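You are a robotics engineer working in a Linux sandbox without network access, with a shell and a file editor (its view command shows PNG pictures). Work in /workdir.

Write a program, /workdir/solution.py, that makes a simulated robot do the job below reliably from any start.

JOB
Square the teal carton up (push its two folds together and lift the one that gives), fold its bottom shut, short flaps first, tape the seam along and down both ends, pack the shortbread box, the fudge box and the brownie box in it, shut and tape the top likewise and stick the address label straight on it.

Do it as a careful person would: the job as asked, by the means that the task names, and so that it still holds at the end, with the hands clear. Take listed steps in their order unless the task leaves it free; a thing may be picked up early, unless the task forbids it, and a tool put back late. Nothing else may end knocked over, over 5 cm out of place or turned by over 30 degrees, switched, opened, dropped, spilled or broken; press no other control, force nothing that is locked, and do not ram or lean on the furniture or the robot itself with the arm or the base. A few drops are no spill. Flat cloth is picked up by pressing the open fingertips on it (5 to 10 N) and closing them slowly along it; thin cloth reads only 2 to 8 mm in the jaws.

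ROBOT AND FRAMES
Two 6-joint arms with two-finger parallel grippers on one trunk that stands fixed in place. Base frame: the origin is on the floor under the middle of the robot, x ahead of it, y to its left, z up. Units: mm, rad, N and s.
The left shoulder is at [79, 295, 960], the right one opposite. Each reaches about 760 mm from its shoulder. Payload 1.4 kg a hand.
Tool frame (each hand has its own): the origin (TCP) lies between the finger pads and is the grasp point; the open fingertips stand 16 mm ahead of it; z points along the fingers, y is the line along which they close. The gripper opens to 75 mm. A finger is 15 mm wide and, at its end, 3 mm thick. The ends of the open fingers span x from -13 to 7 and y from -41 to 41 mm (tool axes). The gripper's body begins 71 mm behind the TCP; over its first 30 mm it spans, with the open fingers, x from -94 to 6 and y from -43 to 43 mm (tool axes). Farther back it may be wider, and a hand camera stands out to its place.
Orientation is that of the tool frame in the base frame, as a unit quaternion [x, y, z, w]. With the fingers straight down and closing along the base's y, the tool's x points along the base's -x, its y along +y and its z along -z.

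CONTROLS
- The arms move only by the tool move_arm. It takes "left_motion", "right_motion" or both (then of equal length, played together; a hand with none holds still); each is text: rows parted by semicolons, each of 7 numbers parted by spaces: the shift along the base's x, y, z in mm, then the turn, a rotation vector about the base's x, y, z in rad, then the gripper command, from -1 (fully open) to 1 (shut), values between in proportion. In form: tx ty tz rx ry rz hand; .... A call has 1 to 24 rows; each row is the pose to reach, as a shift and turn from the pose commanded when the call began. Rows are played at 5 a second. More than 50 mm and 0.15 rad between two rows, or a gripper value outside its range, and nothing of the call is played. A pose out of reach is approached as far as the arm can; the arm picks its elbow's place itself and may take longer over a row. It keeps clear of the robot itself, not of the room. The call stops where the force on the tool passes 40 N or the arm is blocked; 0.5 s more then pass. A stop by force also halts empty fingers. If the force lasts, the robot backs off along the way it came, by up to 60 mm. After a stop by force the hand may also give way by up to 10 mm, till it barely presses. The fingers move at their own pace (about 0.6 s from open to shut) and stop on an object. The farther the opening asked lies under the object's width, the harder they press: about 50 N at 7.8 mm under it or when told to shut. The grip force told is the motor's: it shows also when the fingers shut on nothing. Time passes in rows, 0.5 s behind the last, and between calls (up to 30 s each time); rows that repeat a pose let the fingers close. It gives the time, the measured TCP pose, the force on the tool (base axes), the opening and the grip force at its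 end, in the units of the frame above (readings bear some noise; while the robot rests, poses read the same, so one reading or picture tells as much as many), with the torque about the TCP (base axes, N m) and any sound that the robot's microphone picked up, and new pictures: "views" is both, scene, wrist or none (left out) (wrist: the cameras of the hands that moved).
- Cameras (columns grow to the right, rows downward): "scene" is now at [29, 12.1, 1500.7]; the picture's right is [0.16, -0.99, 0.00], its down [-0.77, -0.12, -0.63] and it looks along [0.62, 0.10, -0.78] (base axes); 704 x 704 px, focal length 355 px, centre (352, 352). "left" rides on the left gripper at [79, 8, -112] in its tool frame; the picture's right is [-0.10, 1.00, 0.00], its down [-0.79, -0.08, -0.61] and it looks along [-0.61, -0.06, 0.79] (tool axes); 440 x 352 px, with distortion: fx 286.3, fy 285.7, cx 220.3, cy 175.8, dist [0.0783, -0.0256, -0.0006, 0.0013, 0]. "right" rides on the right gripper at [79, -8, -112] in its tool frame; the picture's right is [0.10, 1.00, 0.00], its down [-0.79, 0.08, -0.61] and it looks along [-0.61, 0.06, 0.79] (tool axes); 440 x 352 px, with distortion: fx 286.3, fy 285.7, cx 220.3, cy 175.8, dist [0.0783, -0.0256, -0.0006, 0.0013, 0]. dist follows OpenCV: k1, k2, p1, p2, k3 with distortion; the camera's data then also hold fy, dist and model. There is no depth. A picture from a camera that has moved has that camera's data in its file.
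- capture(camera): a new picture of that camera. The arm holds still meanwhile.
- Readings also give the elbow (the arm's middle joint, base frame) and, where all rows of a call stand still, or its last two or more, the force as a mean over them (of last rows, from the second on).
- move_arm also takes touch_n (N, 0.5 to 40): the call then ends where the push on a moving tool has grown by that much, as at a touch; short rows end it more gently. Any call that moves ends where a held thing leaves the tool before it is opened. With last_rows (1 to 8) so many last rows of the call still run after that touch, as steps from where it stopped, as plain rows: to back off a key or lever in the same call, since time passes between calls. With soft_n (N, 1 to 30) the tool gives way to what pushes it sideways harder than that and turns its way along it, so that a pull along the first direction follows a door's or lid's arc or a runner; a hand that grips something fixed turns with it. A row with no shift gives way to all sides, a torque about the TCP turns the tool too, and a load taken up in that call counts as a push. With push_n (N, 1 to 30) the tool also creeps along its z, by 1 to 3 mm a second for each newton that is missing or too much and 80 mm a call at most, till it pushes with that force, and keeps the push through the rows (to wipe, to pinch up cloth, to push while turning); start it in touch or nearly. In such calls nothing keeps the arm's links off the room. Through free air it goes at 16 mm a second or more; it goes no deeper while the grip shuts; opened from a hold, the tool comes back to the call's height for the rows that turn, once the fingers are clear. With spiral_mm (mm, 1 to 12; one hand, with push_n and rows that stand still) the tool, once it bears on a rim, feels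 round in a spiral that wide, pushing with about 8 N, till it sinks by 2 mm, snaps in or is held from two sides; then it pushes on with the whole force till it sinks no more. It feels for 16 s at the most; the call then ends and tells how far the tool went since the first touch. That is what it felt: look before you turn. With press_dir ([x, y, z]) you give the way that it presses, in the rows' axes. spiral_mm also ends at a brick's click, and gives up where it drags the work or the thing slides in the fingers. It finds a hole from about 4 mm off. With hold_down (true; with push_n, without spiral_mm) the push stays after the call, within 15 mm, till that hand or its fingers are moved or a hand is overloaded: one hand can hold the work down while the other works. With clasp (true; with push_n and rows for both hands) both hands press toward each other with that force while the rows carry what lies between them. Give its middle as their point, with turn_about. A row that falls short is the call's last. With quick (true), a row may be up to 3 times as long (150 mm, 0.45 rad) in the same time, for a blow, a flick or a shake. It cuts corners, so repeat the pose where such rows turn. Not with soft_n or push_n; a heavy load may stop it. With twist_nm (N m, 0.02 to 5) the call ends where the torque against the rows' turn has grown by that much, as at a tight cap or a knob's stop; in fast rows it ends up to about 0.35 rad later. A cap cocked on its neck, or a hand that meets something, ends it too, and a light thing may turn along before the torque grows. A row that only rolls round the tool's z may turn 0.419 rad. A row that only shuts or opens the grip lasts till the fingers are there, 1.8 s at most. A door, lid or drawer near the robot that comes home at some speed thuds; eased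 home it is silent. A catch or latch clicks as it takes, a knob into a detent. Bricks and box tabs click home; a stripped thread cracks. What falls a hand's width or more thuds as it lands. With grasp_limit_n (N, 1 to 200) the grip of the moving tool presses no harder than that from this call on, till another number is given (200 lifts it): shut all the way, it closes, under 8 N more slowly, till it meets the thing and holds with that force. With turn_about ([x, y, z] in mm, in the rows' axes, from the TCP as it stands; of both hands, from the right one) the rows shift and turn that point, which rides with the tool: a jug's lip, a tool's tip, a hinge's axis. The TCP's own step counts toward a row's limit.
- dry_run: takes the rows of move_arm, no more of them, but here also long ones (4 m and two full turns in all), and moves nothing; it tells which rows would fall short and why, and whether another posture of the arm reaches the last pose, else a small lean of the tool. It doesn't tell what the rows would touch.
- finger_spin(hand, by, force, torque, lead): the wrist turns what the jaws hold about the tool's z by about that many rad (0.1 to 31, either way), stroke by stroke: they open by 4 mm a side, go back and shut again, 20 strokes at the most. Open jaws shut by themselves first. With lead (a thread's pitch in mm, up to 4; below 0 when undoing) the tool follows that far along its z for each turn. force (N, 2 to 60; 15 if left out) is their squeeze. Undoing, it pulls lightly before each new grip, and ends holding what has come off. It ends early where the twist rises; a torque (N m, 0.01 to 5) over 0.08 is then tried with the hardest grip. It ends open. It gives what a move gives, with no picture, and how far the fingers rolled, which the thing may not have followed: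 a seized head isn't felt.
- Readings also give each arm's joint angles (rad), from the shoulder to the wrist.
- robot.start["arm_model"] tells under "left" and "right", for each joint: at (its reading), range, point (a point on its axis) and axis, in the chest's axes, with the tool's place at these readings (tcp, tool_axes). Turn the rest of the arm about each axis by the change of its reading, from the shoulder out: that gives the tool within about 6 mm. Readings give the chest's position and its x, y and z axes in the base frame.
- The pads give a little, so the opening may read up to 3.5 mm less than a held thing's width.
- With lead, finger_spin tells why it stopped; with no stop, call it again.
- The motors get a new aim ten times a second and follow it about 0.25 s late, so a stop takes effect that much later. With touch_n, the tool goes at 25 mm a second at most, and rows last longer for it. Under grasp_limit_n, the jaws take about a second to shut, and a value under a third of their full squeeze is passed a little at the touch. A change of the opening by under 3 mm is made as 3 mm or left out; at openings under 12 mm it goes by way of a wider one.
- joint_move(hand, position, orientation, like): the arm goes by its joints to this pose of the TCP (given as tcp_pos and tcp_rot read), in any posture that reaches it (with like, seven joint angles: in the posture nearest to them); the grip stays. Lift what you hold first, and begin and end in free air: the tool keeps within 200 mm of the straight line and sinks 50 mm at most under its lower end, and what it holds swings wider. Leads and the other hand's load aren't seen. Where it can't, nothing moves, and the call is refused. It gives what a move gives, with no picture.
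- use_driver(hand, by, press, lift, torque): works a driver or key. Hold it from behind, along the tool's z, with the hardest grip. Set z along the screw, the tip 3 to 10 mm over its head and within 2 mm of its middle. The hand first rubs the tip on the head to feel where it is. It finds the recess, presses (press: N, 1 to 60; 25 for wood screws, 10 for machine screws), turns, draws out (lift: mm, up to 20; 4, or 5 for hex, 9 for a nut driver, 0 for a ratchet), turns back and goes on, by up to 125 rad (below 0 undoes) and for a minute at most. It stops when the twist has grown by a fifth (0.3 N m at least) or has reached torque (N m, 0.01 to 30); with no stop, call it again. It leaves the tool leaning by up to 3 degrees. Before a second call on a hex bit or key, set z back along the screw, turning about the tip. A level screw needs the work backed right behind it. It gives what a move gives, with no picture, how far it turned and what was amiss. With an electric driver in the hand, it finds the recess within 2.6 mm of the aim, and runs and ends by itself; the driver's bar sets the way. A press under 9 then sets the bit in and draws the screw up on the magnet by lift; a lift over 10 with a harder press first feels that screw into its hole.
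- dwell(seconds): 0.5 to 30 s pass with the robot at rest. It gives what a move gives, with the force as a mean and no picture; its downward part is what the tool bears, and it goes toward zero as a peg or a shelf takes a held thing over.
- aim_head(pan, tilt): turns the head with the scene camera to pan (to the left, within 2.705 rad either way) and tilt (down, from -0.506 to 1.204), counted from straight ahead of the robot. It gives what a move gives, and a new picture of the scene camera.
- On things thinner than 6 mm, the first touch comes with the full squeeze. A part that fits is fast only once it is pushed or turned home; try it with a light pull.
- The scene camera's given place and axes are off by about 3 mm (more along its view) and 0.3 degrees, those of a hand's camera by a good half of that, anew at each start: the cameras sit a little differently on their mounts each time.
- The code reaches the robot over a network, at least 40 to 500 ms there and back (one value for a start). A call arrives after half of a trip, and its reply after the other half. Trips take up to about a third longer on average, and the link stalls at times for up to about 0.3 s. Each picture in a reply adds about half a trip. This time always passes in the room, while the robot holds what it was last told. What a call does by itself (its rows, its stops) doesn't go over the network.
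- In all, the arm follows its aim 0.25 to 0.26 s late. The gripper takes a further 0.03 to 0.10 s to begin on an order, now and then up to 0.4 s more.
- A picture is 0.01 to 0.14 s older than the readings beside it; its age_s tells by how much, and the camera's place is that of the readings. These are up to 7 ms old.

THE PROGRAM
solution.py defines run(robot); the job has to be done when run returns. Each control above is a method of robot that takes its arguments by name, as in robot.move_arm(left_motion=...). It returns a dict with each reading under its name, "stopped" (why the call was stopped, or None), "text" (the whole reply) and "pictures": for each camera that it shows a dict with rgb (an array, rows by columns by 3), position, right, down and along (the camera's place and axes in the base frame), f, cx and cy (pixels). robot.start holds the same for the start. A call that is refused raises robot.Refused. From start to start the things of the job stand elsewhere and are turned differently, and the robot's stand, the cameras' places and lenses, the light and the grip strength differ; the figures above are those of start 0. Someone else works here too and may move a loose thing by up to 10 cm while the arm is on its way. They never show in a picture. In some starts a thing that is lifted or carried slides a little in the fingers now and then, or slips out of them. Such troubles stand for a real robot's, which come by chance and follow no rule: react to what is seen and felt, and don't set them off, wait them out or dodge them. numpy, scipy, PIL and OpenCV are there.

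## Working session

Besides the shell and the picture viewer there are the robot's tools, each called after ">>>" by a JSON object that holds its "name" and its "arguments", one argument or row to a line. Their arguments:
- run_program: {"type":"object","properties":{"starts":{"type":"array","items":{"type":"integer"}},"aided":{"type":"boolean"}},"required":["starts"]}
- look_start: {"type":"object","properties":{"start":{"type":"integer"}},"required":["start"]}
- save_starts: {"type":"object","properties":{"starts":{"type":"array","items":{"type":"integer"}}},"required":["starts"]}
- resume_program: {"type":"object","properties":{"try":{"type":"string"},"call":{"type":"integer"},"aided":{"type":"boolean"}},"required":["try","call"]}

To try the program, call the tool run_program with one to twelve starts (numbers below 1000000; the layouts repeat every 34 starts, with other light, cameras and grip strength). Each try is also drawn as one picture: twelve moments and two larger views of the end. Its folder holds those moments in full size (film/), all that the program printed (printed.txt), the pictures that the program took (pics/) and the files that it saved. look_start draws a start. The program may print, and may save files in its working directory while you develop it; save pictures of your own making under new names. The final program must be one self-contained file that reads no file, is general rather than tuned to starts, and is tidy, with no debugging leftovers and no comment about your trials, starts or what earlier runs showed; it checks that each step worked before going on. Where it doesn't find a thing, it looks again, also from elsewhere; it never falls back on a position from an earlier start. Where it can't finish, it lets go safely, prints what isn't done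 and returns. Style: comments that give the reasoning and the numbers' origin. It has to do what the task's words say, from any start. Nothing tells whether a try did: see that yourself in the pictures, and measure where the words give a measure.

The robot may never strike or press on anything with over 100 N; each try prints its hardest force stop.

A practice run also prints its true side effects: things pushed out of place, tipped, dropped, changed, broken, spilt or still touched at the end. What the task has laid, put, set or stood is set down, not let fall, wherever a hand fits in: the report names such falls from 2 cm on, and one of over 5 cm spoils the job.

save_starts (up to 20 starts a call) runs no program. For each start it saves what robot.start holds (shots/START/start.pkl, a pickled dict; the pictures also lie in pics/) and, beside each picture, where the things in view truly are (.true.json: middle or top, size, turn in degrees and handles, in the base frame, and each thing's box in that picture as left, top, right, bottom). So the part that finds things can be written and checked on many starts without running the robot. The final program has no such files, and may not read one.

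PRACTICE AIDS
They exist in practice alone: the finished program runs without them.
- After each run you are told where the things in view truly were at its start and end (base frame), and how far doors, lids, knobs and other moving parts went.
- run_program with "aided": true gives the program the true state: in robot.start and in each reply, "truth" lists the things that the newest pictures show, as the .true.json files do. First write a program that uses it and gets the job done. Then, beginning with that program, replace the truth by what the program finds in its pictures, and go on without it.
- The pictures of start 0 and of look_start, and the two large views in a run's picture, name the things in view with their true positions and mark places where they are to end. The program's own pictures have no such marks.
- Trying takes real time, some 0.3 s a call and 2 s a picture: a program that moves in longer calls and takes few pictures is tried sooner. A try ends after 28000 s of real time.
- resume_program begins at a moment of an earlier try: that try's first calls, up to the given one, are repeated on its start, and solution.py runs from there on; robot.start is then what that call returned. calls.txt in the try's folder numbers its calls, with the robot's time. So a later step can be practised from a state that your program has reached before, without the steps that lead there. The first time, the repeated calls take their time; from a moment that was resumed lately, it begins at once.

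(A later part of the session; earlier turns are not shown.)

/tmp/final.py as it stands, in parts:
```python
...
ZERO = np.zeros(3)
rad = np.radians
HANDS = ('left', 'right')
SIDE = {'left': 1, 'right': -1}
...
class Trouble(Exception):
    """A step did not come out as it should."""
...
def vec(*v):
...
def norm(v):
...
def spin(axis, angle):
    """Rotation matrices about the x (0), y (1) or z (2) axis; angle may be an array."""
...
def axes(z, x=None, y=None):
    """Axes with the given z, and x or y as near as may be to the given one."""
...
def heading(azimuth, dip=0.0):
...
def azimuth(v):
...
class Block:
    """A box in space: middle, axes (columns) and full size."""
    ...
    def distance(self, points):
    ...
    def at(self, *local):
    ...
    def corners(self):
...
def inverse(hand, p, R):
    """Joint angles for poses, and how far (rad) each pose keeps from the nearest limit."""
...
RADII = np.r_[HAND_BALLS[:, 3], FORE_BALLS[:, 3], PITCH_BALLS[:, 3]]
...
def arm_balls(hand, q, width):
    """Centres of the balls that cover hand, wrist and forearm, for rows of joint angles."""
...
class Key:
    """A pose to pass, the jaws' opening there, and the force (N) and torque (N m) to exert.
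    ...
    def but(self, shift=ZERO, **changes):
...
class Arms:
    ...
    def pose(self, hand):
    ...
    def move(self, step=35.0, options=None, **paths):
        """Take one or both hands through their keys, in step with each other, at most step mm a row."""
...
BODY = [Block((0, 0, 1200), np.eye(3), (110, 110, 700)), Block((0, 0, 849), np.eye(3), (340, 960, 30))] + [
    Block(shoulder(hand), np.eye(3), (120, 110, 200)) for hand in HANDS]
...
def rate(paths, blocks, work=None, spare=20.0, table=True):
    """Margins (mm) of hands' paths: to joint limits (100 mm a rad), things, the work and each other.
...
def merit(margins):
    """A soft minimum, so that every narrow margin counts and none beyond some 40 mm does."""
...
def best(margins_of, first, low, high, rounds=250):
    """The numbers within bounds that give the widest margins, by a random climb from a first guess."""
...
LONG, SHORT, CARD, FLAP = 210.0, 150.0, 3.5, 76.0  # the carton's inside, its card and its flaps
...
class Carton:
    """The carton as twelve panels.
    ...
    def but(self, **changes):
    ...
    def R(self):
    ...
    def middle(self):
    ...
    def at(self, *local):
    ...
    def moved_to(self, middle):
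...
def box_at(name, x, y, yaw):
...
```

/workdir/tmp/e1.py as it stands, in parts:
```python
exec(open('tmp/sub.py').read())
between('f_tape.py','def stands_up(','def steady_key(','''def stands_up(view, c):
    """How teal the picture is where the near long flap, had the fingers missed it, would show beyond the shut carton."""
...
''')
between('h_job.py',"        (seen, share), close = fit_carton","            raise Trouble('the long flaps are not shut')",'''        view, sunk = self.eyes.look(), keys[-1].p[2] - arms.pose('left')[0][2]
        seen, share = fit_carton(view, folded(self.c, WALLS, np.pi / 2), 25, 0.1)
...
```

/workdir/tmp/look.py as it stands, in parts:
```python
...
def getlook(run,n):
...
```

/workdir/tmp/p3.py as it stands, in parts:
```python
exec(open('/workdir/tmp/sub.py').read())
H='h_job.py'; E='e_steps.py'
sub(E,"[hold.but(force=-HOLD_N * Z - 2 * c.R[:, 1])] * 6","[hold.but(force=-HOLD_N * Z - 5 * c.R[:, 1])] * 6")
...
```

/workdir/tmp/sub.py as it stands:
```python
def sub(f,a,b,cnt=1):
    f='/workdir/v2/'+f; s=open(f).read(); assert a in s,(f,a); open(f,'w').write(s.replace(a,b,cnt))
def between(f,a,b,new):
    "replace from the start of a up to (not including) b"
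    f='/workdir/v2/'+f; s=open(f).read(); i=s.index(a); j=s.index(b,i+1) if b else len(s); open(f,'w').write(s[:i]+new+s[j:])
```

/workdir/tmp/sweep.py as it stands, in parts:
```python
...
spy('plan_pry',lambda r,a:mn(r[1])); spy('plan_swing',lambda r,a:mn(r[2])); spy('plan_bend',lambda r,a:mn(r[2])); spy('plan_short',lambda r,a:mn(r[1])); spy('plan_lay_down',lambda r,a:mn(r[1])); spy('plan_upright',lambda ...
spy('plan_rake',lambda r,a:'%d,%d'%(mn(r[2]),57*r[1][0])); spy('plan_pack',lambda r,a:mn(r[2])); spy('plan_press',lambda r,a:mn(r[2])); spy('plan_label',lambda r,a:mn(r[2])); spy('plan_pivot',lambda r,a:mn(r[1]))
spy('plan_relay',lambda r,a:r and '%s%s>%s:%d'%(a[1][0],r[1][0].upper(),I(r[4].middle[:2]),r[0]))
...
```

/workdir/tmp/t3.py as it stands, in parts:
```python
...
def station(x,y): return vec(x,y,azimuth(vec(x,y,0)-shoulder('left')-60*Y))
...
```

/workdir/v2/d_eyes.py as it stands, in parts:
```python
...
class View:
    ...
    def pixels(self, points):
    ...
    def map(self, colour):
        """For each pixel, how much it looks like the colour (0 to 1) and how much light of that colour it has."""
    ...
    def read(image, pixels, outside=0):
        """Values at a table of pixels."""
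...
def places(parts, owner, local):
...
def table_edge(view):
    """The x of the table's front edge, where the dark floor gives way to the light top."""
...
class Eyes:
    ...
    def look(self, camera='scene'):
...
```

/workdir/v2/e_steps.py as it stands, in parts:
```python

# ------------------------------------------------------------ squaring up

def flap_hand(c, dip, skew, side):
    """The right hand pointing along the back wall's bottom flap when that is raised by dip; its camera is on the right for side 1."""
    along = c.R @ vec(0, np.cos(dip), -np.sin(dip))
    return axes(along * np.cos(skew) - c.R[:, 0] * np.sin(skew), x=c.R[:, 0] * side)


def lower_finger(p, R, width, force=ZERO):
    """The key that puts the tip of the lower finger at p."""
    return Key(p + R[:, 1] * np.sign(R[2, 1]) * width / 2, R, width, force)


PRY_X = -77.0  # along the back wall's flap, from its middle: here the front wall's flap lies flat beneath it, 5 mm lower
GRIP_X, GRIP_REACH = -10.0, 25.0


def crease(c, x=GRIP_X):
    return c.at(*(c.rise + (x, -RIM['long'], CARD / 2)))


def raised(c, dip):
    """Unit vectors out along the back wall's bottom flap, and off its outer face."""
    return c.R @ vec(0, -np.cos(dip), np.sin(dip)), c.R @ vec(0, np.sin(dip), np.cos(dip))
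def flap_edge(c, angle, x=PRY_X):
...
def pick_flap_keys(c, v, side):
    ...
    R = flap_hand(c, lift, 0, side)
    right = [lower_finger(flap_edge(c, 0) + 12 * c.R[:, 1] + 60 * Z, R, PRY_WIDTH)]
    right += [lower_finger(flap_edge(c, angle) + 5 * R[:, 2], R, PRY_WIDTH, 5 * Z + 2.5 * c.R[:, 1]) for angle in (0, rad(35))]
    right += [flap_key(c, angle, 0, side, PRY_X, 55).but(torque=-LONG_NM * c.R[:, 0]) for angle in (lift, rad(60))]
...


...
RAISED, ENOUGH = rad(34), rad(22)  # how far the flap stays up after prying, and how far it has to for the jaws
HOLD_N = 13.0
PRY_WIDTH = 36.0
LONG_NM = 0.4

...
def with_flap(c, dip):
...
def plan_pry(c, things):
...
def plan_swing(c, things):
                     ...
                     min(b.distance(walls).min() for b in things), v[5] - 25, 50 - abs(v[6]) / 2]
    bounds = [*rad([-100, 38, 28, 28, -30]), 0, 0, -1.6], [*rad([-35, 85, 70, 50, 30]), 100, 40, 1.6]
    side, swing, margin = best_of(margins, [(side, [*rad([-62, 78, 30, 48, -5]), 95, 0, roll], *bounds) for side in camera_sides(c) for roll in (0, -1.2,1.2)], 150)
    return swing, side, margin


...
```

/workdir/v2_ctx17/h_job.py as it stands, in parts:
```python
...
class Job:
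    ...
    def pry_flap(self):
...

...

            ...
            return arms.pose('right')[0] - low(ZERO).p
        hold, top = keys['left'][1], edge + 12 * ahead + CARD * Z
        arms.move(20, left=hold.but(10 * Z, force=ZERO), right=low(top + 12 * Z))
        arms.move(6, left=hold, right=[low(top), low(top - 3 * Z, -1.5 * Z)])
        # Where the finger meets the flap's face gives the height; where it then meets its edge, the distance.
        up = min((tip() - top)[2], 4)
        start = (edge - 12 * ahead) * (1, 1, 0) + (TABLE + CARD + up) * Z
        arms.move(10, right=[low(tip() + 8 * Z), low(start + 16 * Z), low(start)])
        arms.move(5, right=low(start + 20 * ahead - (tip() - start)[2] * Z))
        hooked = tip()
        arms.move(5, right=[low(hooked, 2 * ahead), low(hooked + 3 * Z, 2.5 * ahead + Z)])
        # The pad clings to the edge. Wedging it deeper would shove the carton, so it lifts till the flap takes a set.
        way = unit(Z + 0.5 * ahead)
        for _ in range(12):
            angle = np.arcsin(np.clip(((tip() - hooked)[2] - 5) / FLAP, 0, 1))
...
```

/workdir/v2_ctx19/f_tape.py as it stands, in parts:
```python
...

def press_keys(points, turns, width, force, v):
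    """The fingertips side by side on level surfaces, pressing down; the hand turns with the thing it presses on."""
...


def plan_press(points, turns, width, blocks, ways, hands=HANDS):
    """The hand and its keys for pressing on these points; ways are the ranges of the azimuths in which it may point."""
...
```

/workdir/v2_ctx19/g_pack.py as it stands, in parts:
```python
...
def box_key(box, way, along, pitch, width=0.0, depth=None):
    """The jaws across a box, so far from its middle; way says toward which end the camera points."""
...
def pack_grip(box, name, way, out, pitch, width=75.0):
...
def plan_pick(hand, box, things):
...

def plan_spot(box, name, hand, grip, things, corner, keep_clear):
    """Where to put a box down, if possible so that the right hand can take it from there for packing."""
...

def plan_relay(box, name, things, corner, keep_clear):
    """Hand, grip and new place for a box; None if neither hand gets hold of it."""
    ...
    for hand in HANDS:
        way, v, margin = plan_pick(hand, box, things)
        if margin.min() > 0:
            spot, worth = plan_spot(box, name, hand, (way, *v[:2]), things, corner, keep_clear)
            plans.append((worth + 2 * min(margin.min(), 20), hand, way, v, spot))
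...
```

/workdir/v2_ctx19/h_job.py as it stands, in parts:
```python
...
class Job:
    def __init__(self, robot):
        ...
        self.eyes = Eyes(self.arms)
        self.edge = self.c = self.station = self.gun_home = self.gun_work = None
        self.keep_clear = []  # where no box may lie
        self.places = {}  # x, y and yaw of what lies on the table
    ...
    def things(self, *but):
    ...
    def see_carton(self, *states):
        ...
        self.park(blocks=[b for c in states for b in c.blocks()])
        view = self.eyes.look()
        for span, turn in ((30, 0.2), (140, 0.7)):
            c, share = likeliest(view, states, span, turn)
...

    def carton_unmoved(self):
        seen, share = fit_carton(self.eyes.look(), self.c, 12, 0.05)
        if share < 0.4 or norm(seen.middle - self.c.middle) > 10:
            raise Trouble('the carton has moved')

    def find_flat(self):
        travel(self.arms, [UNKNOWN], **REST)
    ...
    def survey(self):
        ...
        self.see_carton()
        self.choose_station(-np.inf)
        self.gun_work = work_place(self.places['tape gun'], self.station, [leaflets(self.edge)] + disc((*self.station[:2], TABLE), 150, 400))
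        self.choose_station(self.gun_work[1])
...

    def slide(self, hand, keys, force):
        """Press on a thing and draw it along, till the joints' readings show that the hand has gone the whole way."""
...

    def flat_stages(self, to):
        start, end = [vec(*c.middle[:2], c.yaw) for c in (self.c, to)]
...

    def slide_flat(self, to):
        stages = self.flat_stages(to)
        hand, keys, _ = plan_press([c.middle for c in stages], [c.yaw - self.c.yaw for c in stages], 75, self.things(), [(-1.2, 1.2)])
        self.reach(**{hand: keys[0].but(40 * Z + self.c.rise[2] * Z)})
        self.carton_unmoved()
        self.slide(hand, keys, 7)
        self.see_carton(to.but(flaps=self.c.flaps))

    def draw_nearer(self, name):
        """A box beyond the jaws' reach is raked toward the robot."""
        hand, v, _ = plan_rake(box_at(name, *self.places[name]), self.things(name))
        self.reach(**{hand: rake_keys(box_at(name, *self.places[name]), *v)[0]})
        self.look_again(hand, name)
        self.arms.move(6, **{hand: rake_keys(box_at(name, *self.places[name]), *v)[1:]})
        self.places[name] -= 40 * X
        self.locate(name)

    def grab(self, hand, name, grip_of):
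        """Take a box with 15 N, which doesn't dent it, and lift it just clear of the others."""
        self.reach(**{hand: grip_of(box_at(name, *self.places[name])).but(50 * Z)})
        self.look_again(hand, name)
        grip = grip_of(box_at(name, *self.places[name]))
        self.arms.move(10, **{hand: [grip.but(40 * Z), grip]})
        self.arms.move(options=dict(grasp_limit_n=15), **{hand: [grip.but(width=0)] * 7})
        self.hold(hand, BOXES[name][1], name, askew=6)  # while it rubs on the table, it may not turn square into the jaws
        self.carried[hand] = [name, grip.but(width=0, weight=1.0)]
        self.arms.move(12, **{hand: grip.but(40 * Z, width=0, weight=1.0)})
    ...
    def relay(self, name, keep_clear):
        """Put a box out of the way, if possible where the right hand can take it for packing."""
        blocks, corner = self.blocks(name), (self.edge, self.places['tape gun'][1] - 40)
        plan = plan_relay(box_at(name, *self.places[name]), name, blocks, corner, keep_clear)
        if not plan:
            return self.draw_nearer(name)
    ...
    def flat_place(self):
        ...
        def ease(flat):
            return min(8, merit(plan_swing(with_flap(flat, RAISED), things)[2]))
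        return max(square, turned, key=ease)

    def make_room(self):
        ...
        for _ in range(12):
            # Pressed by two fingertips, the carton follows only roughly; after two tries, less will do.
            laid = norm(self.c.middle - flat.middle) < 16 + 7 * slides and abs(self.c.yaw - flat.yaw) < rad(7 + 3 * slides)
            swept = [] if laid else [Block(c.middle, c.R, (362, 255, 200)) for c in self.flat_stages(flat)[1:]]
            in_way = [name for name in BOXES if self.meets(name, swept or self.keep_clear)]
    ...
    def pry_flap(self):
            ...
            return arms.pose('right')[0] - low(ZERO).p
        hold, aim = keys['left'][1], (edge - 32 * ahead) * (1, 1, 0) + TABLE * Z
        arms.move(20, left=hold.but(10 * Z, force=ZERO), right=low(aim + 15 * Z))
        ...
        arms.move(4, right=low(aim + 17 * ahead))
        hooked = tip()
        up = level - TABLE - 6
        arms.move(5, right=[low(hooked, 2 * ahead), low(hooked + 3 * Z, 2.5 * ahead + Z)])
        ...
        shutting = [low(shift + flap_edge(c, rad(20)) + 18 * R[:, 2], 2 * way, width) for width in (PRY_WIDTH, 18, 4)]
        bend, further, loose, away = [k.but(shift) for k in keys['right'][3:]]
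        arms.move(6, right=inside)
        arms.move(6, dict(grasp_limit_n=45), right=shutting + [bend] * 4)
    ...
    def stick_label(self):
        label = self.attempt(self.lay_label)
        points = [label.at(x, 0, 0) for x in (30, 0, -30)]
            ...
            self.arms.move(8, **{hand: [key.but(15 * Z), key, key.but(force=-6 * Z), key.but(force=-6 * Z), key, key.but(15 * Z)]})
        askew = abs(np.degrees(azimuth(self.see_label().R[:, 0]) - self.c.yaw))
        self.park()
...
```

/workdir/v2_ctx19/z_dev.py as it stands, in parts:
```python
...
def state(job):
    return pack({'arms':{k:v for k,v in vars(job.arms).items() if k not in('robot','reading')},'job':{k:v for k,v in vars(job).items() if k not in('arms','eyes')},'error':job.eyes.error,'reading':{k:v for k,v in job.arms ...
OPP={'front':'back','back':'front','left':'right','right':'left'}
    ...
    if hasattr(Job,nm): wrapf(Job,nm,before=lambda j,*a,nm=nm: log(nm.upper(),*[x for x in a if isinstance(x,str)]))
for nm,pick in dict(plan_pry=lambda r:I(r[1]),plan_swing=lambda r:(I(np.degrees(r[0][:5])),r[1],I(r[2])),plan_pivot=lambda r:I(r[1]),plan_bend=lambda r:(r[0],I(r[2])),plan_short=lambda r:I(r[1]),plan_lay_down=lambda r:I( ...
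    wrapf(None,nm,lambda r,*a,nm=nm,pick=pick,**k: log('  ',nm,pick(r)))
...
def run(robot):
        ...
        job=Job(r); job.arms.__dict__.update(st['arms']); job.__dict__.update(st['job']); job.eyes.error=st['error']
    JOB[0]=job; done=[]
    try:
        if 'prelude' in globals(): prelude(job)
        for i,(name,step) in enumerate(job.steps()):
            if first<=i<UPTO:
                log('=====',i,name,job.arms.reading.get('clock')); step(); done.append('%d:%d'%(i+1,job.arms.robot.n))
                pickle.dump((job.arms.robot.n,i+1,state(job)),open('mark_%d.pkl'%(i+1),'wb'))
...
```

```bash
cd /workdir; export OMP_NUM_THREADS=1; python3 - <<'E'
exec(open('tmp/sub.py').read())
sub('e_steps.py',"for roll in (0, -1.2,1.2)], 150)","for roll in (0, 1.5)], 150)")
sub('e_steps.py',"[*rad([-100, 38, 28, 28, -30]), 0, 0, -1.6]","[*rad([-100, 38, 28, 28, -30]), 0, 0, 0]")
sub('e_steps.py',"""    right = [lower_finger(flap_edge(c, 0) + 12 * c.R[:, 1] + 60 * Z, R, PRY_WIDTH)]
""","""    right = [lower_finger(flap_edge(c, 0) + c.R @ vec(0, y, z), R, PRY_WIDTH) for y, z in ((12, 60), (-RUN_UP, -3))]
""")
sub('e_steps.py',"PRY_WIDTH = 36.0\n","PRY_WIDTH, RUN_UP = 36.0, 16.0\n")
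between('h_job.py',"        hold, aim = keys['left'][1], (edge - 32","        hooked = tip()\n","""        hold, top = keys['left'][1], edge + 12 * ahead + CARD * Z
        arms.move(20, left=hold.but(10 * Z, force=ZERO), right=low(top + 12 * Z))
        arms.move(6, left=hold, right=[low(top), low(top - 5 * Z, -Z)])
        # The flap's face gives the height. Rubbing on the table the finger would jam, so it creeps up to the gap in the air, steered by the readings.
        level = tip()[2] - 7
        aim = (edge - RUN_UP * ahead) * (1, 1, 0) + (level + 2) * Z
        arms.move(10, right=[low(tip() + 10 * Z), low(aim + 16 * Z), low(aim + 2 * Z)])
        for _ in range(5):
            aim[2] += np.clip(0.8 * (level - tip()[2]), -2, 3)
            aim = aim + 2 * ahead
            arms.move(right=[low(aim)] * 2)
        arms.move(4, right=low(aim + 15 * ahead))
""")
sub('h_job.py',"keys['right'][3:]]\n        arms.move(6, right=inside)","keys['right'][4:]]\n        arms.move(6, right=inside)")
between('h_job.py',"    def slide(self, hand, keys, force):","    def flat_stages(self, to):","")
between('h_job.py',"    def slide_flat(self, to):","    def draw_nearer","""    def slide_flat(self, to):
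        \"\"\"Both hands press on the flat carton and draw it along, till the joints' readings show that they have gone the whole way.\"\"\"
        arms, paths = self.arms, plan_slide(self.flat_stages(to), self.things())[0]

        def both(keys_of):
            arms.move(8, **{hand: keys_of(i, paths[hand]) for i, hand in enumerate(HANDS)})

        def tips():
            return vec([arms.pose(hand)[0] * (1, 1, 0) for hand in HANDS])
        self.reach(**{hand: keys[0].but(45 * Z, force=ZERO) for hand, keys in paths.items()})
        self.carton_unmoved()
        both(lambda i, keys: [keys[0].but(force=ZERO), keys[0]])
        ways = vec([keys[-1].p - keys[0].p for keys in paths.values()])
        goals, pulls = tips() + ways, 0.5 * SLIDE_N * ways / np.maximum(norm(ways), 10)[:, None]  # card rubs with half of the load
        both(lambda i, keys: [key.but(force=key.force + pulls[i]) for key in keys[1:]])
        for _ in range(4):
            misses = goals - tips()
            if norm(misses).max() < 7:
                break
            pulls = pulls + 0.1 * misses
            both(lambda i, keys: [keys[-1].but(force=keys[-1].force + pulls[i])] * 2)
        misses = goals - tips()
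        both(lambda i, keys: [keys[-1].but(up * Z - misses[i], force=part * keys[-1].force) for up, part in ((0, 1), (0, 0), (40, 0))])
        self.see_carton(to.but(flaps=self.c.flaps))

""")
sub('h_job.py',"""            return min(8, merit(plan_swing(with_flap(flat, RAISED), things)[2]))
""","""            return min(8, plan_swing(with_flap(flat, RAISED), things)[2].min(), plan_pry(flat, things)[1].min() - 5)
""")
sub('h_job.py',"""            # Pressed by two fingertips, the carton follows only roughly; after two tries, less will do.
            laid = norm(self.c.middle - flat.middle) < 16 + 7 * slides and abs(self.c.yaw - flat.yaw) < rad(7 + 3 * slides)
""","""            # With each slide that falls short, less will do.
            laid = norm(self.c.middle - flat.middle) < 12 + 5 * slides and abs(self.c.yaw - flat.yaw) < rad(4 + 2 * slides)
""")
between('f_tape.py',"def press_keys(points","ZZZZ","") if 0 else None
s=open('v2/f_tape.py').read(); i=s.index("def press_keys(points")
s=s[:i]+'''def plan_press(label, blocks):
    """The left hand's fingertips side by side, at three places along the label."""
    def keys(v):
        return [press_key(label.at(x, 0, 0), *v, 26, 6) for x in (30, 0, -30)]

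    def margins(v):
        return np.r_[rate({'left': keys(v)[::2] + [k.but(40 * Z, force=ZERO) for k in keys(v)[::2]]}, blocks, spare=25, table=False), 30 * v[1]]
    yaw = azimuth(label.R[:, 0])
    v, margin = best(margins, [yaw, 0.85], [yaw - 0.3, 0.6], [yaw + 0.3, 1.5], 60)
    return keys(v), margin
'''
open('v2/f_tape.py','w').write(s)
sub('e_steps.py',"# ------------------------------------------------------------ squaring up\n","""# ------------------------------------------------------------ squaring up

SLIDE_N = 6.0


def press_key(p, way, dip, width, force):
    \"\"\"The fingertips side by side on a level surface, pressing down.\"\"\"
    return Key(p + 7 * np.cos(dip) * Z, axes(heading(way, dip), y=heading(way + np.pi / 2)), width, -force * Z)


def plan_slide(stages, things):
    \"\"\"Each hand presses on its own half of the flat carton: so far apart, they also turn it.\"\"\"
    def paths(v):
        return {hand: [press_key(c.middle - 100 * SIDE[hand] * c.R[:, 0], way + c.yaw - stages[0].yaw, dip, 0, SLIDE_N) for c in stages]
                for hand, (way, dip) in zip(HANDS, v.reshape(2, 2))}

    def margins(v):
        ends = {hand: keys[::4] + [k.but(45 * Z, force=ZERO) for k in keys[::4]] for hand, keys in paths(v).items()}
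        return np.r_[rate(ends, things, spare=25, table=False), 30 * v[1::2]]
    v, margin = best(margins, [-0.8, 1, 0, 1], [-1.5, 0.6, -1, 0.6], [0.5, 1.5, 1.2, 1.5], 100)
    return paths(v), margin

""")
between('h_job.py',"        label = self.attempt(self.lay_label)","        askew = abs","""        keys = plan_press(self.attempt(self.lay_label), self.things())[0]
        self.reach(left=keys[0].but(30 * Z, force=ZERO))
        for key in keys:
            off = key.but(force=ZERO)
            self.arms.move(8, left=[off.but(15 * Z), off, key, key, off, off.but(15 * Z)])
""")
E
sed -i "s/spy('plan_press',lambda r,a:mn(r\[2\]))/spy('plan_press',lambda r,a:mn(r[1])); spy('plan_slide',lambda r,a:'%d'%mn(r[1]))/" tmp/sweep.py
sed -i "s/plan_pry=lambda r:I(r\[1\]),/plan_pry=lambda r:I(r[1]),plan_slide=lambda r:I(r[1]),/" v2/z_dev.py
timeout 570 python3 tmp/sweep.py to3 3 10 12 16 28 5 0 9 11 > tmp/a.txt & timeout 570 python3 tmp/sweep.py to3 29 21 33 1 2 4 6 7 8 > tmp/b.txt; wait; cat tmp/a.txt tmp/b.txt
```

```text
3 e196 y-205 452,-187 | swin11 pry-7 fR>256,-535:66 bR>396,45:51 slid28 sR>256,5:87 | swin11 | ok 223s/51s
10 e296 y-155 475,-135 | swin1 bR>336,-447:54 slid24 sL>356,93:69 | | ok 173s/46s
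12 e346 y-205 491,-190 | swin-11 sL>406,41:3 slid12 rake20,1 bR>386,-539:38 | | ok 196s/46s
16 e246 y-155 475,-156 | swin-12 fL>306,129:72 bR>426,89:27 slid32 | | ok 186s/48s
28 e246 y-105 475,-135 | swin-14 bR>286,-448:59 slid37 | | ok 144s/44s
5 e346 y-205 491,-135 | fR>386,-499:48 slid25 rake18,2 bR>386,181:-1 | | ok 193s/40s
0 e346 y-55 491,-130 | slid35 | | ok 107s/43s
9 e196 y-105 452,-176 | swin10 pry-8 bR>256,184:46 slid35 sR>256,24:87 | | ok 165s/49s
11 e196 y-55 452,-176 | swin10 pry-8 bL>436,104:44 slid34 | | ok 145s/46s
29 e196 y-105 452,-181 | pry-7 bR>256,-431:57 slid33 | | ok 140s/47s
21 e196 y-105 452,-181 | pry-7 bR>256,-410:66 slid34 | | ok 138s/46s
33 e196 y-5 452,-170 | swin10 pry-9 bR>516,-510:54 slid35 | | ok 136s/46s
1 e296 y-155 475,-135 | sR>336,-478:0 slid32 rake19,2 bR>336,182:-4 | | ok 188s/49s
2 e246 y-55 475,-135 | bL>286,181:22 slid35 sL>286,41:73 | | ok 170s/48s
4 e246 y-55 475,-130 | bR>286,-370:60 slid36 | | ok 137s/46s
6 e296 y-155 475,-135 | sL>356,143:70 slid25 bR>336,-497:19 | | ok 174s/49s
7 e296 y-205 475,-135 | sL>356,96:79 slid17 fR>476,96:49 bR>336,-524:23 | | ok 205s/51s
8 e346 y-155 491,-135 | fR>386,-503:49 slid25 sL>426,117:63 rake17,8 bR>546,137:-42 | | ok 209s/49s
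```

```bash
cd /workdir; export OMP_NUM_THREADS=1; python3 - <<'E'
exec(open('tmp/sub.py').read())
between('g_pack.py',"def plan_spot(","def plan_relay(","""def room_at(hand, keys, blocks):
    \"\"\"For each of many keys, the least margin of the open hand there and 45 mm higher.\"\"\"
    margins = []
    for up in (0, 45):
        q, room = inverse(hand, vec([k.p for k in keys]) + up * Z, vec([k.R for k in keys]))
        balls = arm_balls(hand, q, np.full(len(q), 75.0))
        margins += [100 * room] + [(b.distance(balls) - RADII).min(1) for b in blocks + BODY]
    return np.min(margins, 0)


def plan_spot(box, name, hand, grip, now, later, corner, keep_clear):
    \"\"\"Where to put a box down among the blocks that are there now; if possible where it can later be taken for packing.\"\"\"
    spots = [Block((x, y, box.middle[2]), spin(2, yaw), box.size) for x in np.arange(corner[0] + 30, 660, 20)
             for y in np.arange(corner[1] + 40, 330, 20) for yaw in rad(np.arange(0, 360, 20))]
    outline = vec([[spot.at(x, y, 0) for x in np.linspace(-0.5, 0.5, 4) * box.size[0] for y in (-26, 26)] for spot in spots])
    room = np.min([b.distance(outline).min(1) - 8 for b in now + keep_clear] + [(outline[..., :2] - corner).min((1, 2)) + 10], 0)
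    spots, room = [s for s, r in zip(spots, room) if r > 0], room[room > 0]
    put = np.minimum(room + 4, room_at(hand, [box_key(spot, *grip) for spot in spots], now))
    take = np.maximum(*[room_at('right', [pack_grip(spot, name, way, 40, 0.25) for spot in spots], later) for way in (1, -1)])
    worth = np.minimum(put, 25) + 5 * np.minimum(put - 8, 0) + np.clip(take, -30, 25) + 0.02 * np.minimum(room, 80)
    return spots[worth.argmax()], worth.max()


""")
sub('g_pack.py',"def plan_relay(box, name, things, corner, keep_clear):","def plan_relay(box, name, now, *where):")
sub('g_pack.py',"way, v, margin = plan_pick(hand, box, things)","way, v, margin = plan_pick(hand, box, now)")
sub('g_pack.py',"plan_spot(box, name, hand, (way, *v[:2]), things, corner, keep_clear)","plan_spot(box, name, hand, (way, *v[:2]), now, *where)")
sub('h_job.py',"""        blocks, corner = self.blocks(name), (self.edge, self.places['tape gun'][1] - 40)
        plan = plan_relay(box_at(name, *self.places[name]), name, blocks, corner, keep_clear)
""","""        blocks, standing = self.blocks(name), Carton(0, 0, self.station[2], 3, np.pi / 2).moved_to(self.station)
        plan = plan_relay(box_at(name, *self.places[name]), name, blocks, self.things(name) + standing.blocks(), self.corner, keep_clear)
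""")
sub('h_job.py',"""        self.choose_station(-np.inf)
""","""        self.corner = vec(self.edge, self.places['tape gun'][1] - 100)  # the table goes on for at least 115 mm beyond the gun
        self.choose_station(-np.inf)
""")
sub('h_job.py',"self.edge = self.c = self.station","self.edge = self.corner = self.c = self.station")
E
timeout 570 python3 tmp/sweep.py to7 12 5 8 1  > tmp/a.txt & timeout 570 python3 tmp/sweep.py to7 15 23 30 0 > tmp/b.txt; wait; cat tmp/a.txt tmp/b.txt; W=150 tmp/lg.sh 119_start114 101 400 'carton [0-9]\|  fit\|hold' | head -50
```

```text
12 e346 y-205 491,-190 | swin-11 sR>376,-549:31 slid12 rake20,1 bR>396,31:46 | | | | lay_10 uprir12 -45,-29,23 | pack11 pack-3 fR>396,-389:58 | ok 691s/70s
5 e346 y-205 491,-135 | fR>376,-529:53 slid25 rake18,2 bR>376,171:11 | | | | upril21 45,-45,21 | pack-69 sR>396,-389:80 pack7 | ok 689s/64s
8 e346 y-155 491,-135 | fR>396,-493:67 slid25 sR>416,107:79 rake17,8 bR>516,147:-3 | | | | upril22 33,-42,23 | pack-99 bL>416,107:90 | ok 691s/71s
1 e296 y-155 475,-135 | sR>326,-508:51 slid32 rake19,2 bR>366,172:17 | | | | upril21 43,-39,24 | pack11 pack8 | ok 643s/64s
15 e346 y-155 491,-135 | fR>396,-495:50 slid15 sR>416,105:82 rake18,3 bR>556,105:20 | | | | upril22 33,-42,23 | pack-106 bL>416,105:90 | ok 692s/75s
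23 e346 y-205 491,-135 | sL>416,91:69 fR>376,-549:51 slid12 rake18,0 rake22,0 rake26,-1 bR>376,191:1 | | | | upril22 45,-39,23 | pack1 fR>396,-409:89 pack8 | ok 750s/67s
30 e346 y-55 491,-135 | slid35 rake5,-27 bL>396,124:37 | | | | upril22 33,-42,23 | pack-38 sR>376,-376:66 pack-138 fL>536,84:30 pack-27 fL>496,84:38 pack-22 fL>476,84:56 | ok 698s/75s
0 e346 y-55 491,-130 | slid35 | | | | upril23 33,-39,22 | pack-98 sL>436,96:83 pack-68 fL>396,116:77 pack-65 bL>416,96:90 | ok 647s/74s
101 ===== 1 make room 240.4
101    plan_swing ('-46,84,28,49,25', -1, '36,0,38,-14,99,54,50,41,80,88,77,34,57,56,87,30,75,50')
101    plan_swing ('-50,72,28,49,1', -1, '52,20,38,26,93,59,51,64,70,91,81,41,55,66,84,30,75,50')
101 PIVOT_GUN
101    plan_pivot 47,59,77,125,29
103 again right tape gun 534,-586,10 true 541,-580,769,11
103    plan_pivot 47,59,77,125,29
108 RELAY shortbread box
108    plan_relay (30, 'left', 1, [-6.52, -0.5, 0.0, 0.0], '406,43,759')
112 again left shortbread box 399,-29,88 true 413,-24,759,-91,0
119 again left shortbread box 400,43,180 true 414,47,759,1,0
121 SLIDE_FLAT
128 SLIDE_FLAT
135 SLIDE_FLAT
142 RELAY brownie box
142    plan_relay None
142 DRAW_NEARER brownie box
142    plan_rake ('right', array([0.03, 0.68]), '37,33,41,104,20,29')
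144 again right brownie box 697,-234,-96 true 703,-229,758,-94,0
155 locate brownie box 650,-235,86 true 659,-226,758,-93,0
155 RELAY brownie box
155    plan_relay (-163, 'right', -1, [-18.0, -0.8, -0.38, -0.08], '526,123,758')
157 again right brownie box 647,-228,85 true 659,-226,758,-93,0
165 PRINT trying again: the brownie box has moved
165 LET_GO
174 locate brownie box 510,120,2 true 526,125,758,-178,0
176 ===== 2 square the carton up 449.8
176 SWING
176 PRY_FLAP
176    plan_pry 43,24,22,15,26,70,43,24,37,11
179    plan_pry 43,25,20,15,27,69,33,26,37,11
204 PRINT trying again: the flap is not in the jaws
204 LET_GO
215 tumbled 487,-249 y-85 t0 s2 f0,0,0,0
215    plan_swing ('-46,84,28,49,25', -1, '36,0,38,-14,99,54,50,41,80,88,77,34,57,56,87,30,75,50')
215    plan_swing ('-50,72,28,49,1', -1, '52,20,38,26,93,59,51,64,70,91,81,41,55,66,84,30,75,50')
215 SLIDE_FLAT
224 SLIDE_FLAT
233 SLIDE_FLAT
240 SLIDE_FLAT
247 SWING
247 PRY_FLAP
247    plan_pry 41,22,16,17,33,68,30,23,37,16
250    plan_pry 39,19,16,17,31,67,31,25,37,16
272    ! stopped in row 8 (right hand): the force on the tool passed its limit at 49 N (the readings are from after the stop); the commanded pose is n
272 PRINT trying again: stopped in row 8 (right hand): the force on the tool passed its limit at 49 N (the readings are from after the stop); the comm
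272 LET_GO
286 tumbled 510,-245 y-89 t0 s2 f0,0,-25,0
286    plan_swing ('-46,84,28,49,25', -1, '36,0,38,-14,99,54,50,41,80,88,77,34,57,56,87,30,75,50')
286    plan_swing ('-50,72,28,49,1', -1, '52,20,38,26,93,59,51,64,70,91,81,41,55,66,84,30,75,50')
```

```bash
cd /workdir; export OMP_NUM_THREADS=1; cat tmp/look.py; python3 - <<'E'
exec(open('tmp/sub.py').read())
s=open('v2/d_eyes.py').read()
s+='''

def has_moved(c, before, now):
    """Whether the scene camera sees teal beyond where it saw the carton before. Arms that have come into view only ever hide some."""
    was = np.uint8((before.map('teal')[0] > 0.25) | (before.hidden > 0))
    cv2.fillConvexPoly(was, cv2.convexHull(np.int32(before.pixels(np.vstack([b.corners() for b in c.blocks()])))), 1)
    return ((now.map('teal')[0] > 0.7) & (cv2.dilate(was, np.ones((7, 7), np.uint8)) == 0)).sum() > 60
'''
open('v2/d_eyes.py','w').write(s)
E
cat > tmp/f3.py <<'E'
exec(open('/workdir/tmp/look.py').read())
import re
def num(c,before,now,shift=0):
    was = np.uint8((before.map('teal')[0] > 0.25) | (before.hidden > 0))
    cv2.fillConvexPoly(was, cv2.convexHull(np.int32(before.pixels(np.vstack([b.corners() for b in c.blocks()])))), 1)
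    was=cv2.dilate(was, np.ones((7, 7), np.uint8)); t=now.map('teal')[0] > 0.7
    near=np.zeros_like(t); p=np.int32(before.pixels(c.middle)); near[p[1]-120:p[1]+120,p[0]-160:p[0]+160]=1
    return [int((t & (was == 0)).sum())]+[int((np.roll(t&near,s,(0,1)) & (was == 0)).sum()) for s in ((10,0),(-10,0),(0,10),(0,-10))]
for run in sorted(glob.glob('/workdir/runs/119_start*'))+sorted(glob.glob('/workdir/runs/106_start*')):
    L=[(int(m[0]),int(m[1]),float(m[2])) for m in re.findall(r'^(\d+)   carton (\d+) ([\d.]+)',open(run+'/log.txt').read(),re.M)]
    last=None; out=[]
    for n,span,share in L:
        if span==30: last=n
        if span==12 and last:
            try: now,job,_=getlook(run.split('/')[-1],n); before,_,_=getlook(run.split('/')[-1],last)
            except Exception as e: continue
            if now.camera!='scene' or before.camera!='scene': continue
            out.append((n,num(job.c,before,now)))
    if out: a=np.array([o[1] for o in out]); print(run[-11:],len(out),'still',[(o[0],o[1][0]) for o in out if o[1][0]>10],'moved min',np.sort(a[:,1:].ravel())[:5],'med',np.median(a[:,1:]),flush=True)
E
timeout 570 python3 tmp/f3.py
```

```text
exec(open('/workdir/tmp/vlib.py').read())
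import glob
def getlook(run,n):
    e=pickle.load(open('/workdir/runs/%s/look_%04d.pkl'%(run,n),'rb')); e['pic']['rgb']=cv2.imdecode(e['pic']['rgb'],1)
    st=pickle.loads(e['state']); a=Arms.__new__(Arms); a.__dict__.update(unpack(st['arms'])); a.reading=dict(st['reading'])
    class R:
        def capture(s,camera): return {'pictures':{camera:e['pic']}}
    a.robot=R(); ey=Eyes(a); ey.error=st['error']; j=Job.__new__(Job); j.arms,j.eyes=a,ey; j.__dict__.update(unpack(st['job']))
    return ey.look(e['cam']),j,e['truth']
CLS={'Key':Key,'Block':Block,'Carton':Carton}
def unpack(o):
    if isinstance(o,dict): return {k:unpack(v) for k,v in o.items()}
    if isinstance(o,list): return [unpack(v) for v in o]
    if isinstance(o,tuple) and len(o)==3 and isinstance(o[0],str) and o[0]=='@': x=object.__new__(CLS[o[1]]); x.__dict__.update(o[2]); return x
    return o
def looks(run): return [int(f[-8:-4]) for f in sorted(glob.glob('/workdir/runs/%s/look_*.pkl'%run))]
19_start101 17 still [] moved min [237 265 271 274 278] med 434.0
19_start105 7 still [] moved min [507 531 533 534 537] med 565.0
19_start111 19 still [] moved min [252 259 260 273 278] med 509.0
19_start114 26 still [] moved min [255 276 290 316 342] med 585.5
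19_start141 7 still [] moved min [319 404 408 419 422] med 532.0
119_start42 1 still [] moved min [ 553  660  691 1084] med 675.5
119_start44 13 still [] moved min [336 342 394 407 450] med 665.5
119_start47 8 still [] moved min [485 494 499 500 501] med 558.0
119_start62 10 still [] moved min [410 438 440 447 449] med 500.0
119_start84 22 still [] moved min [129 163 198 215 227] med 357.5
119_start91 2 still [] moved min [365 448 487 516 546] med 531.0
06_start107 14 still [] moved min [ 18 168 215 232 240] med 358.5
106_start36 18 still [] moved min [168 192 218 219 232] med 399.0
106_start50 9 still [(171, 12)] moved min [172 179 206 216 220] med 354.5
106_start57 5 still [] moved min [246 292 313 398 398] med 469.5
106_start67 20 still [] moved min [310 312 326 328 335] med 521.5
106_start69 21 still [(96, 11), (151, 19), (159, 28), (185, 20), (208, 11), (251, 14), (435, 26), (547, 16), (554, 25), (566, 36), (579, 23), (593, 32)] moved min [ 15  43  58  85 109] med 331.0
106_start71 4 still [] moved min [381 443 476 511 543] med 596.0
106_start77 11 still [] moved min [199 254 263 282 285] med 407.0
106_start80 22 still [(243, 33)] moved min [171 210 232 241 253] med 385.0
106_start94 18 still [] moved min [202 238 250 289 298] med 449.0
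```

```bash
cd /workdir; export OMP_NUM_THREADS=1; python3 - <<'E'
exec(open('tmp/sub.py').read())
sub('d_eyes.py',"== 0)).sum() > 60","== 0)).sum() > 100  # a shift by 15 mm")
between('h_job.py',"    def carton_unmoved(self):","    def find_flat","""    def carton_unmoved(self):
        if has_moved(self.c, self.view, self.eyes.look()):
            raise Trouble('the carton has moved')

""")
sub('h_job.py',"""        view = self.eyes.look()
        for span, turn in ((30, 0.2), (140, 0.7)):""","""        self.view = view = self.eyes.look()
        for span, turn in ((30, 0.2), (140, 0.7)):""")
sub('h_job.py',"""        view = self.eyes.look()
        self.edge = table_edge(view)""","""        self.view = view = self.eyes.look()
        self.edge = table_edge(view)""")
sub('h_job.py',"        self.keep_clear = []","        self.view = None  # the scene camera's last one with the hands at rest\n        self.keep_clear = []")
sub('z_dev.py',"if k not in('arms','eyes')}","if k not in('arms','eyes','view')}")
sub('z_dev.py',"    JOB[0]=job; done=[]\n","    JOB[0]=job; done=[]\n    if MARK is not None:\n        if job.corner is None: job.corner=vec(job.edge,job.places['tape gun'][1]-70)\n        if norm(job.arms.goal['left'].p-REST['left'].p)+norm(job.arms.goal['right'].p-REST['right'].p)<2: job.view=job.eyes.look()\n        else: job.park(); job.view=job.eyes.look()\n")
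E
W=150 tmp/lg.sh 119_start111 397 470 '  fit\|hold' | head -120
```

```text
397   carton 30 0.92 458,-180 y-48 t3 s90 f3,-4,-2,6 true 455,-174 y-48 t3 s90 f3,-4,1,6
397 ===== 7 fold the top 1074.3
397 CENTRE
397 BEND left
397    plan_bend ('right', '55,80,156,33,114,30')
399   carton 12 0.76 455,-180 y-46 t3 s90 f3,-5,-2,6 true 454,-173 y-48 t3 s90 f-1,0,1,-2
409   carton 30 0.84 463,-181 y-46 t3 s90 f3,27,-2,6 true 459,-175 y-47 t3 s90 f3,27,1,6
409 BEND right
409    plan_bend ('right', '55,77,155,33,112,33')
411   carton 12 0.81 464,-181 y-46 t3 s90 f3,26,-3,7 true 459,-175 y-46 t3 s90 f-1,24,1,-1
421   carton 30 0.84 461,-184 y-45 t3 s90 f1,27,-2,29 true 463,-180 y-46 t3 s90 f1,27,1,29
421 CENTRE
421 FOLD_SHORT
421    plan_short 54,64,84,13,74,29,75,86,22,92,26,67,34
424   carton 12 0.84 461,-181 y-45 t3 s90 f3,26,-3,28 true 461,-179 y-45 t3 s90 f-1,24,1,25
425       l 45,54 2,-2,-1
425       r 47,51 -2,2,-1
426       l 63,56 2,-2,-3
426       r 64,53 -2,2,-3
427       l 78,56 2,-2,-4
427       r 82,54 -2,2,-4
428       l 80,57 1,-1,-4
428       r 92,52 -1,1,-4
429       l 83,58 1,-1,-5
429       r 106,54 0,0,-4
430       l 84,58 1,-1,-5
430       r 120,55 1,-1,-4
431       l 84,58 1,-1,-6
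431       r 133,62 1,-1,-4
432       l 85,57 1,-1,-7
432       r 140,58 2,-2,-3
433       l 85,57 1,-1,-8
433       r 140,58 2,-2,-3
435 PRINT trying again: a short flap did not go down
435 LET_GO
442   carton 30 0.90 460,-194 y-41 t3 s90 f-2,27,0,35 true 469,-190 y-41 t3 s90 f-2,27,1,35
442 CENTRE
444   carton 12 0.92 460,-196 y-42 t3 s90 f-4,27,0,36 true 470,-191 y-42 t3 s90 f-1,48,1,82
449   carton 30 0.84 453,-183 y-50 t3 s90 f0,26,-1,35 true 458,-180 y-50 t3 s90 f0,26,1,35
449 FOLD_SHORT
449    plan_short 50,73,84,14,75,36,72,87,20,92,27,74,40
452   carton 12 0.88 446,-175 y-51 t3 s90 f0,26,0,35 true 458,-180 y-50 t3 s90 f-1,48,1,82
452 PRINT trying again: the carton has moved
452 LET_GO
459   carton 30 0.77 455,-183 y-50 t3 s90 f1,26,-3,35 true 458,-180 y-50 t3 s90 f1,26,1,35
459 CENTRE
459 FOLD_SHORT
459    plan_short 50,72,84,14,75,37,71,87,21,92,27,75,42
462   carton 12 0.88 447,-176 y-51 t3 s90 f0,26,0,35 true 458,-180 y-50 t3 s90 f-1,48,1,82
462 PRINT trying again: the carton has moved
462 LET_GO
469   carton 30 0.80 455,-183 y-50 t3 s90 f1,25,-3,35 true 458,-180 y-50 t3 s90 f1,25,1,35
469 CENTRE
469 FOLD_SHORT
469    plan_short 50,72,84,14,75,37,71,87,21,92,27,75,42
```

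```bash
cd /workdir; python3 tmp/lk.py 119_start111 2.5 2 270 190 270 210 421 424 442 459; grep -h -A24 'FOLD_SHORT' runs/119_start101/log.txt | tail -62 | cut -c1-110 | paste - - | cut -c1-150
```

```text
185       r 116,66 -1,-1,-4	186       l 134,58 -1,1,-3
186       r 124,55 1,-1,-3	187       l 142,57 -1,1,-3
187       r 132,54 1,-1,-3	188       l 143,57 -1,1,-3
188       r 139,53 1,-2,-3	193   carton 30 0.82 455,-123 y-49 t1 s90 f-33,90,3,90 true 456,-121 y-48 t1 s90 f-33,90,3,90
193 CENTRE	193 BEND back
193    plan_bend ('left', '31,58,165,21,57,68')	195   carton 12 0.81 455,-122 y-49 t1 s90 f-33,90,3,90 true 454,-119 y-48 t1 s88 f-33,84,0,84
196   hold flap 2.6	--
393 FOLD_SHORT	393    plan_short 60,72,84,14,76,38,70,87,21,91,25,86,43
396   carton 12 0.91 453,-138 y-43 t3 s90 f2,28,-1,28 true 453,-134 y-45 t3 s90 f0,24,0,26	397       l 48,54 2,-2,-1
397       r 47,47 -2,2,-1	398       l 67,54 2,-2,-3
398       r 66,52 -2,2,-3	399       l 88,55 1,-1,-4
399       r 83,55 -2,1,-4	400       l 94,57 0,0,-3
400       r 99,55 -1,1,-4	401       l 95,58 0,0,-4
401       r 115,56 0,0,-4	402       l 95,57 0,0,-5
402       r 131,66 1,-1,-3	403       l 95,57 0,0,-6
403       r 140,60 1,-1,-3	404       l 96,57 0,0,-7
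404       r 140,59 1,-1,-3	406 PRINT trying again: a short flap did not go down
406 LET_GO	413   carton 30 0.85 455,-144 y-42 t3 s90 f0,28,-1,29 true 454,-137 y-42 t3 s90 f0,28,-1,29
413 CENTRE	413 FOLD_SHORT
413    plan_short 45,65,84,13,75,32,68,87,21,92,29,58,37	416   carton 12 0.87 449,-137 y-43 t3 s90 f2,28,0,31 true 455,-138 y-43 t3 s90 f0,59,1,82
417       l 50,60 2,-2,-1	417       r 62,59 -2,2,-1
418       l 76,53 2,-2,-4	418       r 84,69 -2,2,-4
419       l 88,59 1,-1,-4	419       r 104,59 -1,0,-3
420       l 92,62 0,0,-4	420       r 120,50 0,0,-3
421       l 102,58 0,0,-5	421       r 132,51 1,-1,-3
422       l 117,54 0,0,-5	422       r 142,51 1,-1,-2
423       l 130,52 -1,1,-5	423       r 142,51 1,-1,-2
424       l 130,53 -2,2,-4	424       r 145,54 1,-1,-2
425       l 131,53 -2,2,-5	425       r 144,55 1,-1,-2
426       l 131,53 -3,2,-5	426       r 144,55 1,-1,-2
427       l 131,53 -3,2,-5	427       r 144,55 1,-1,-2
```

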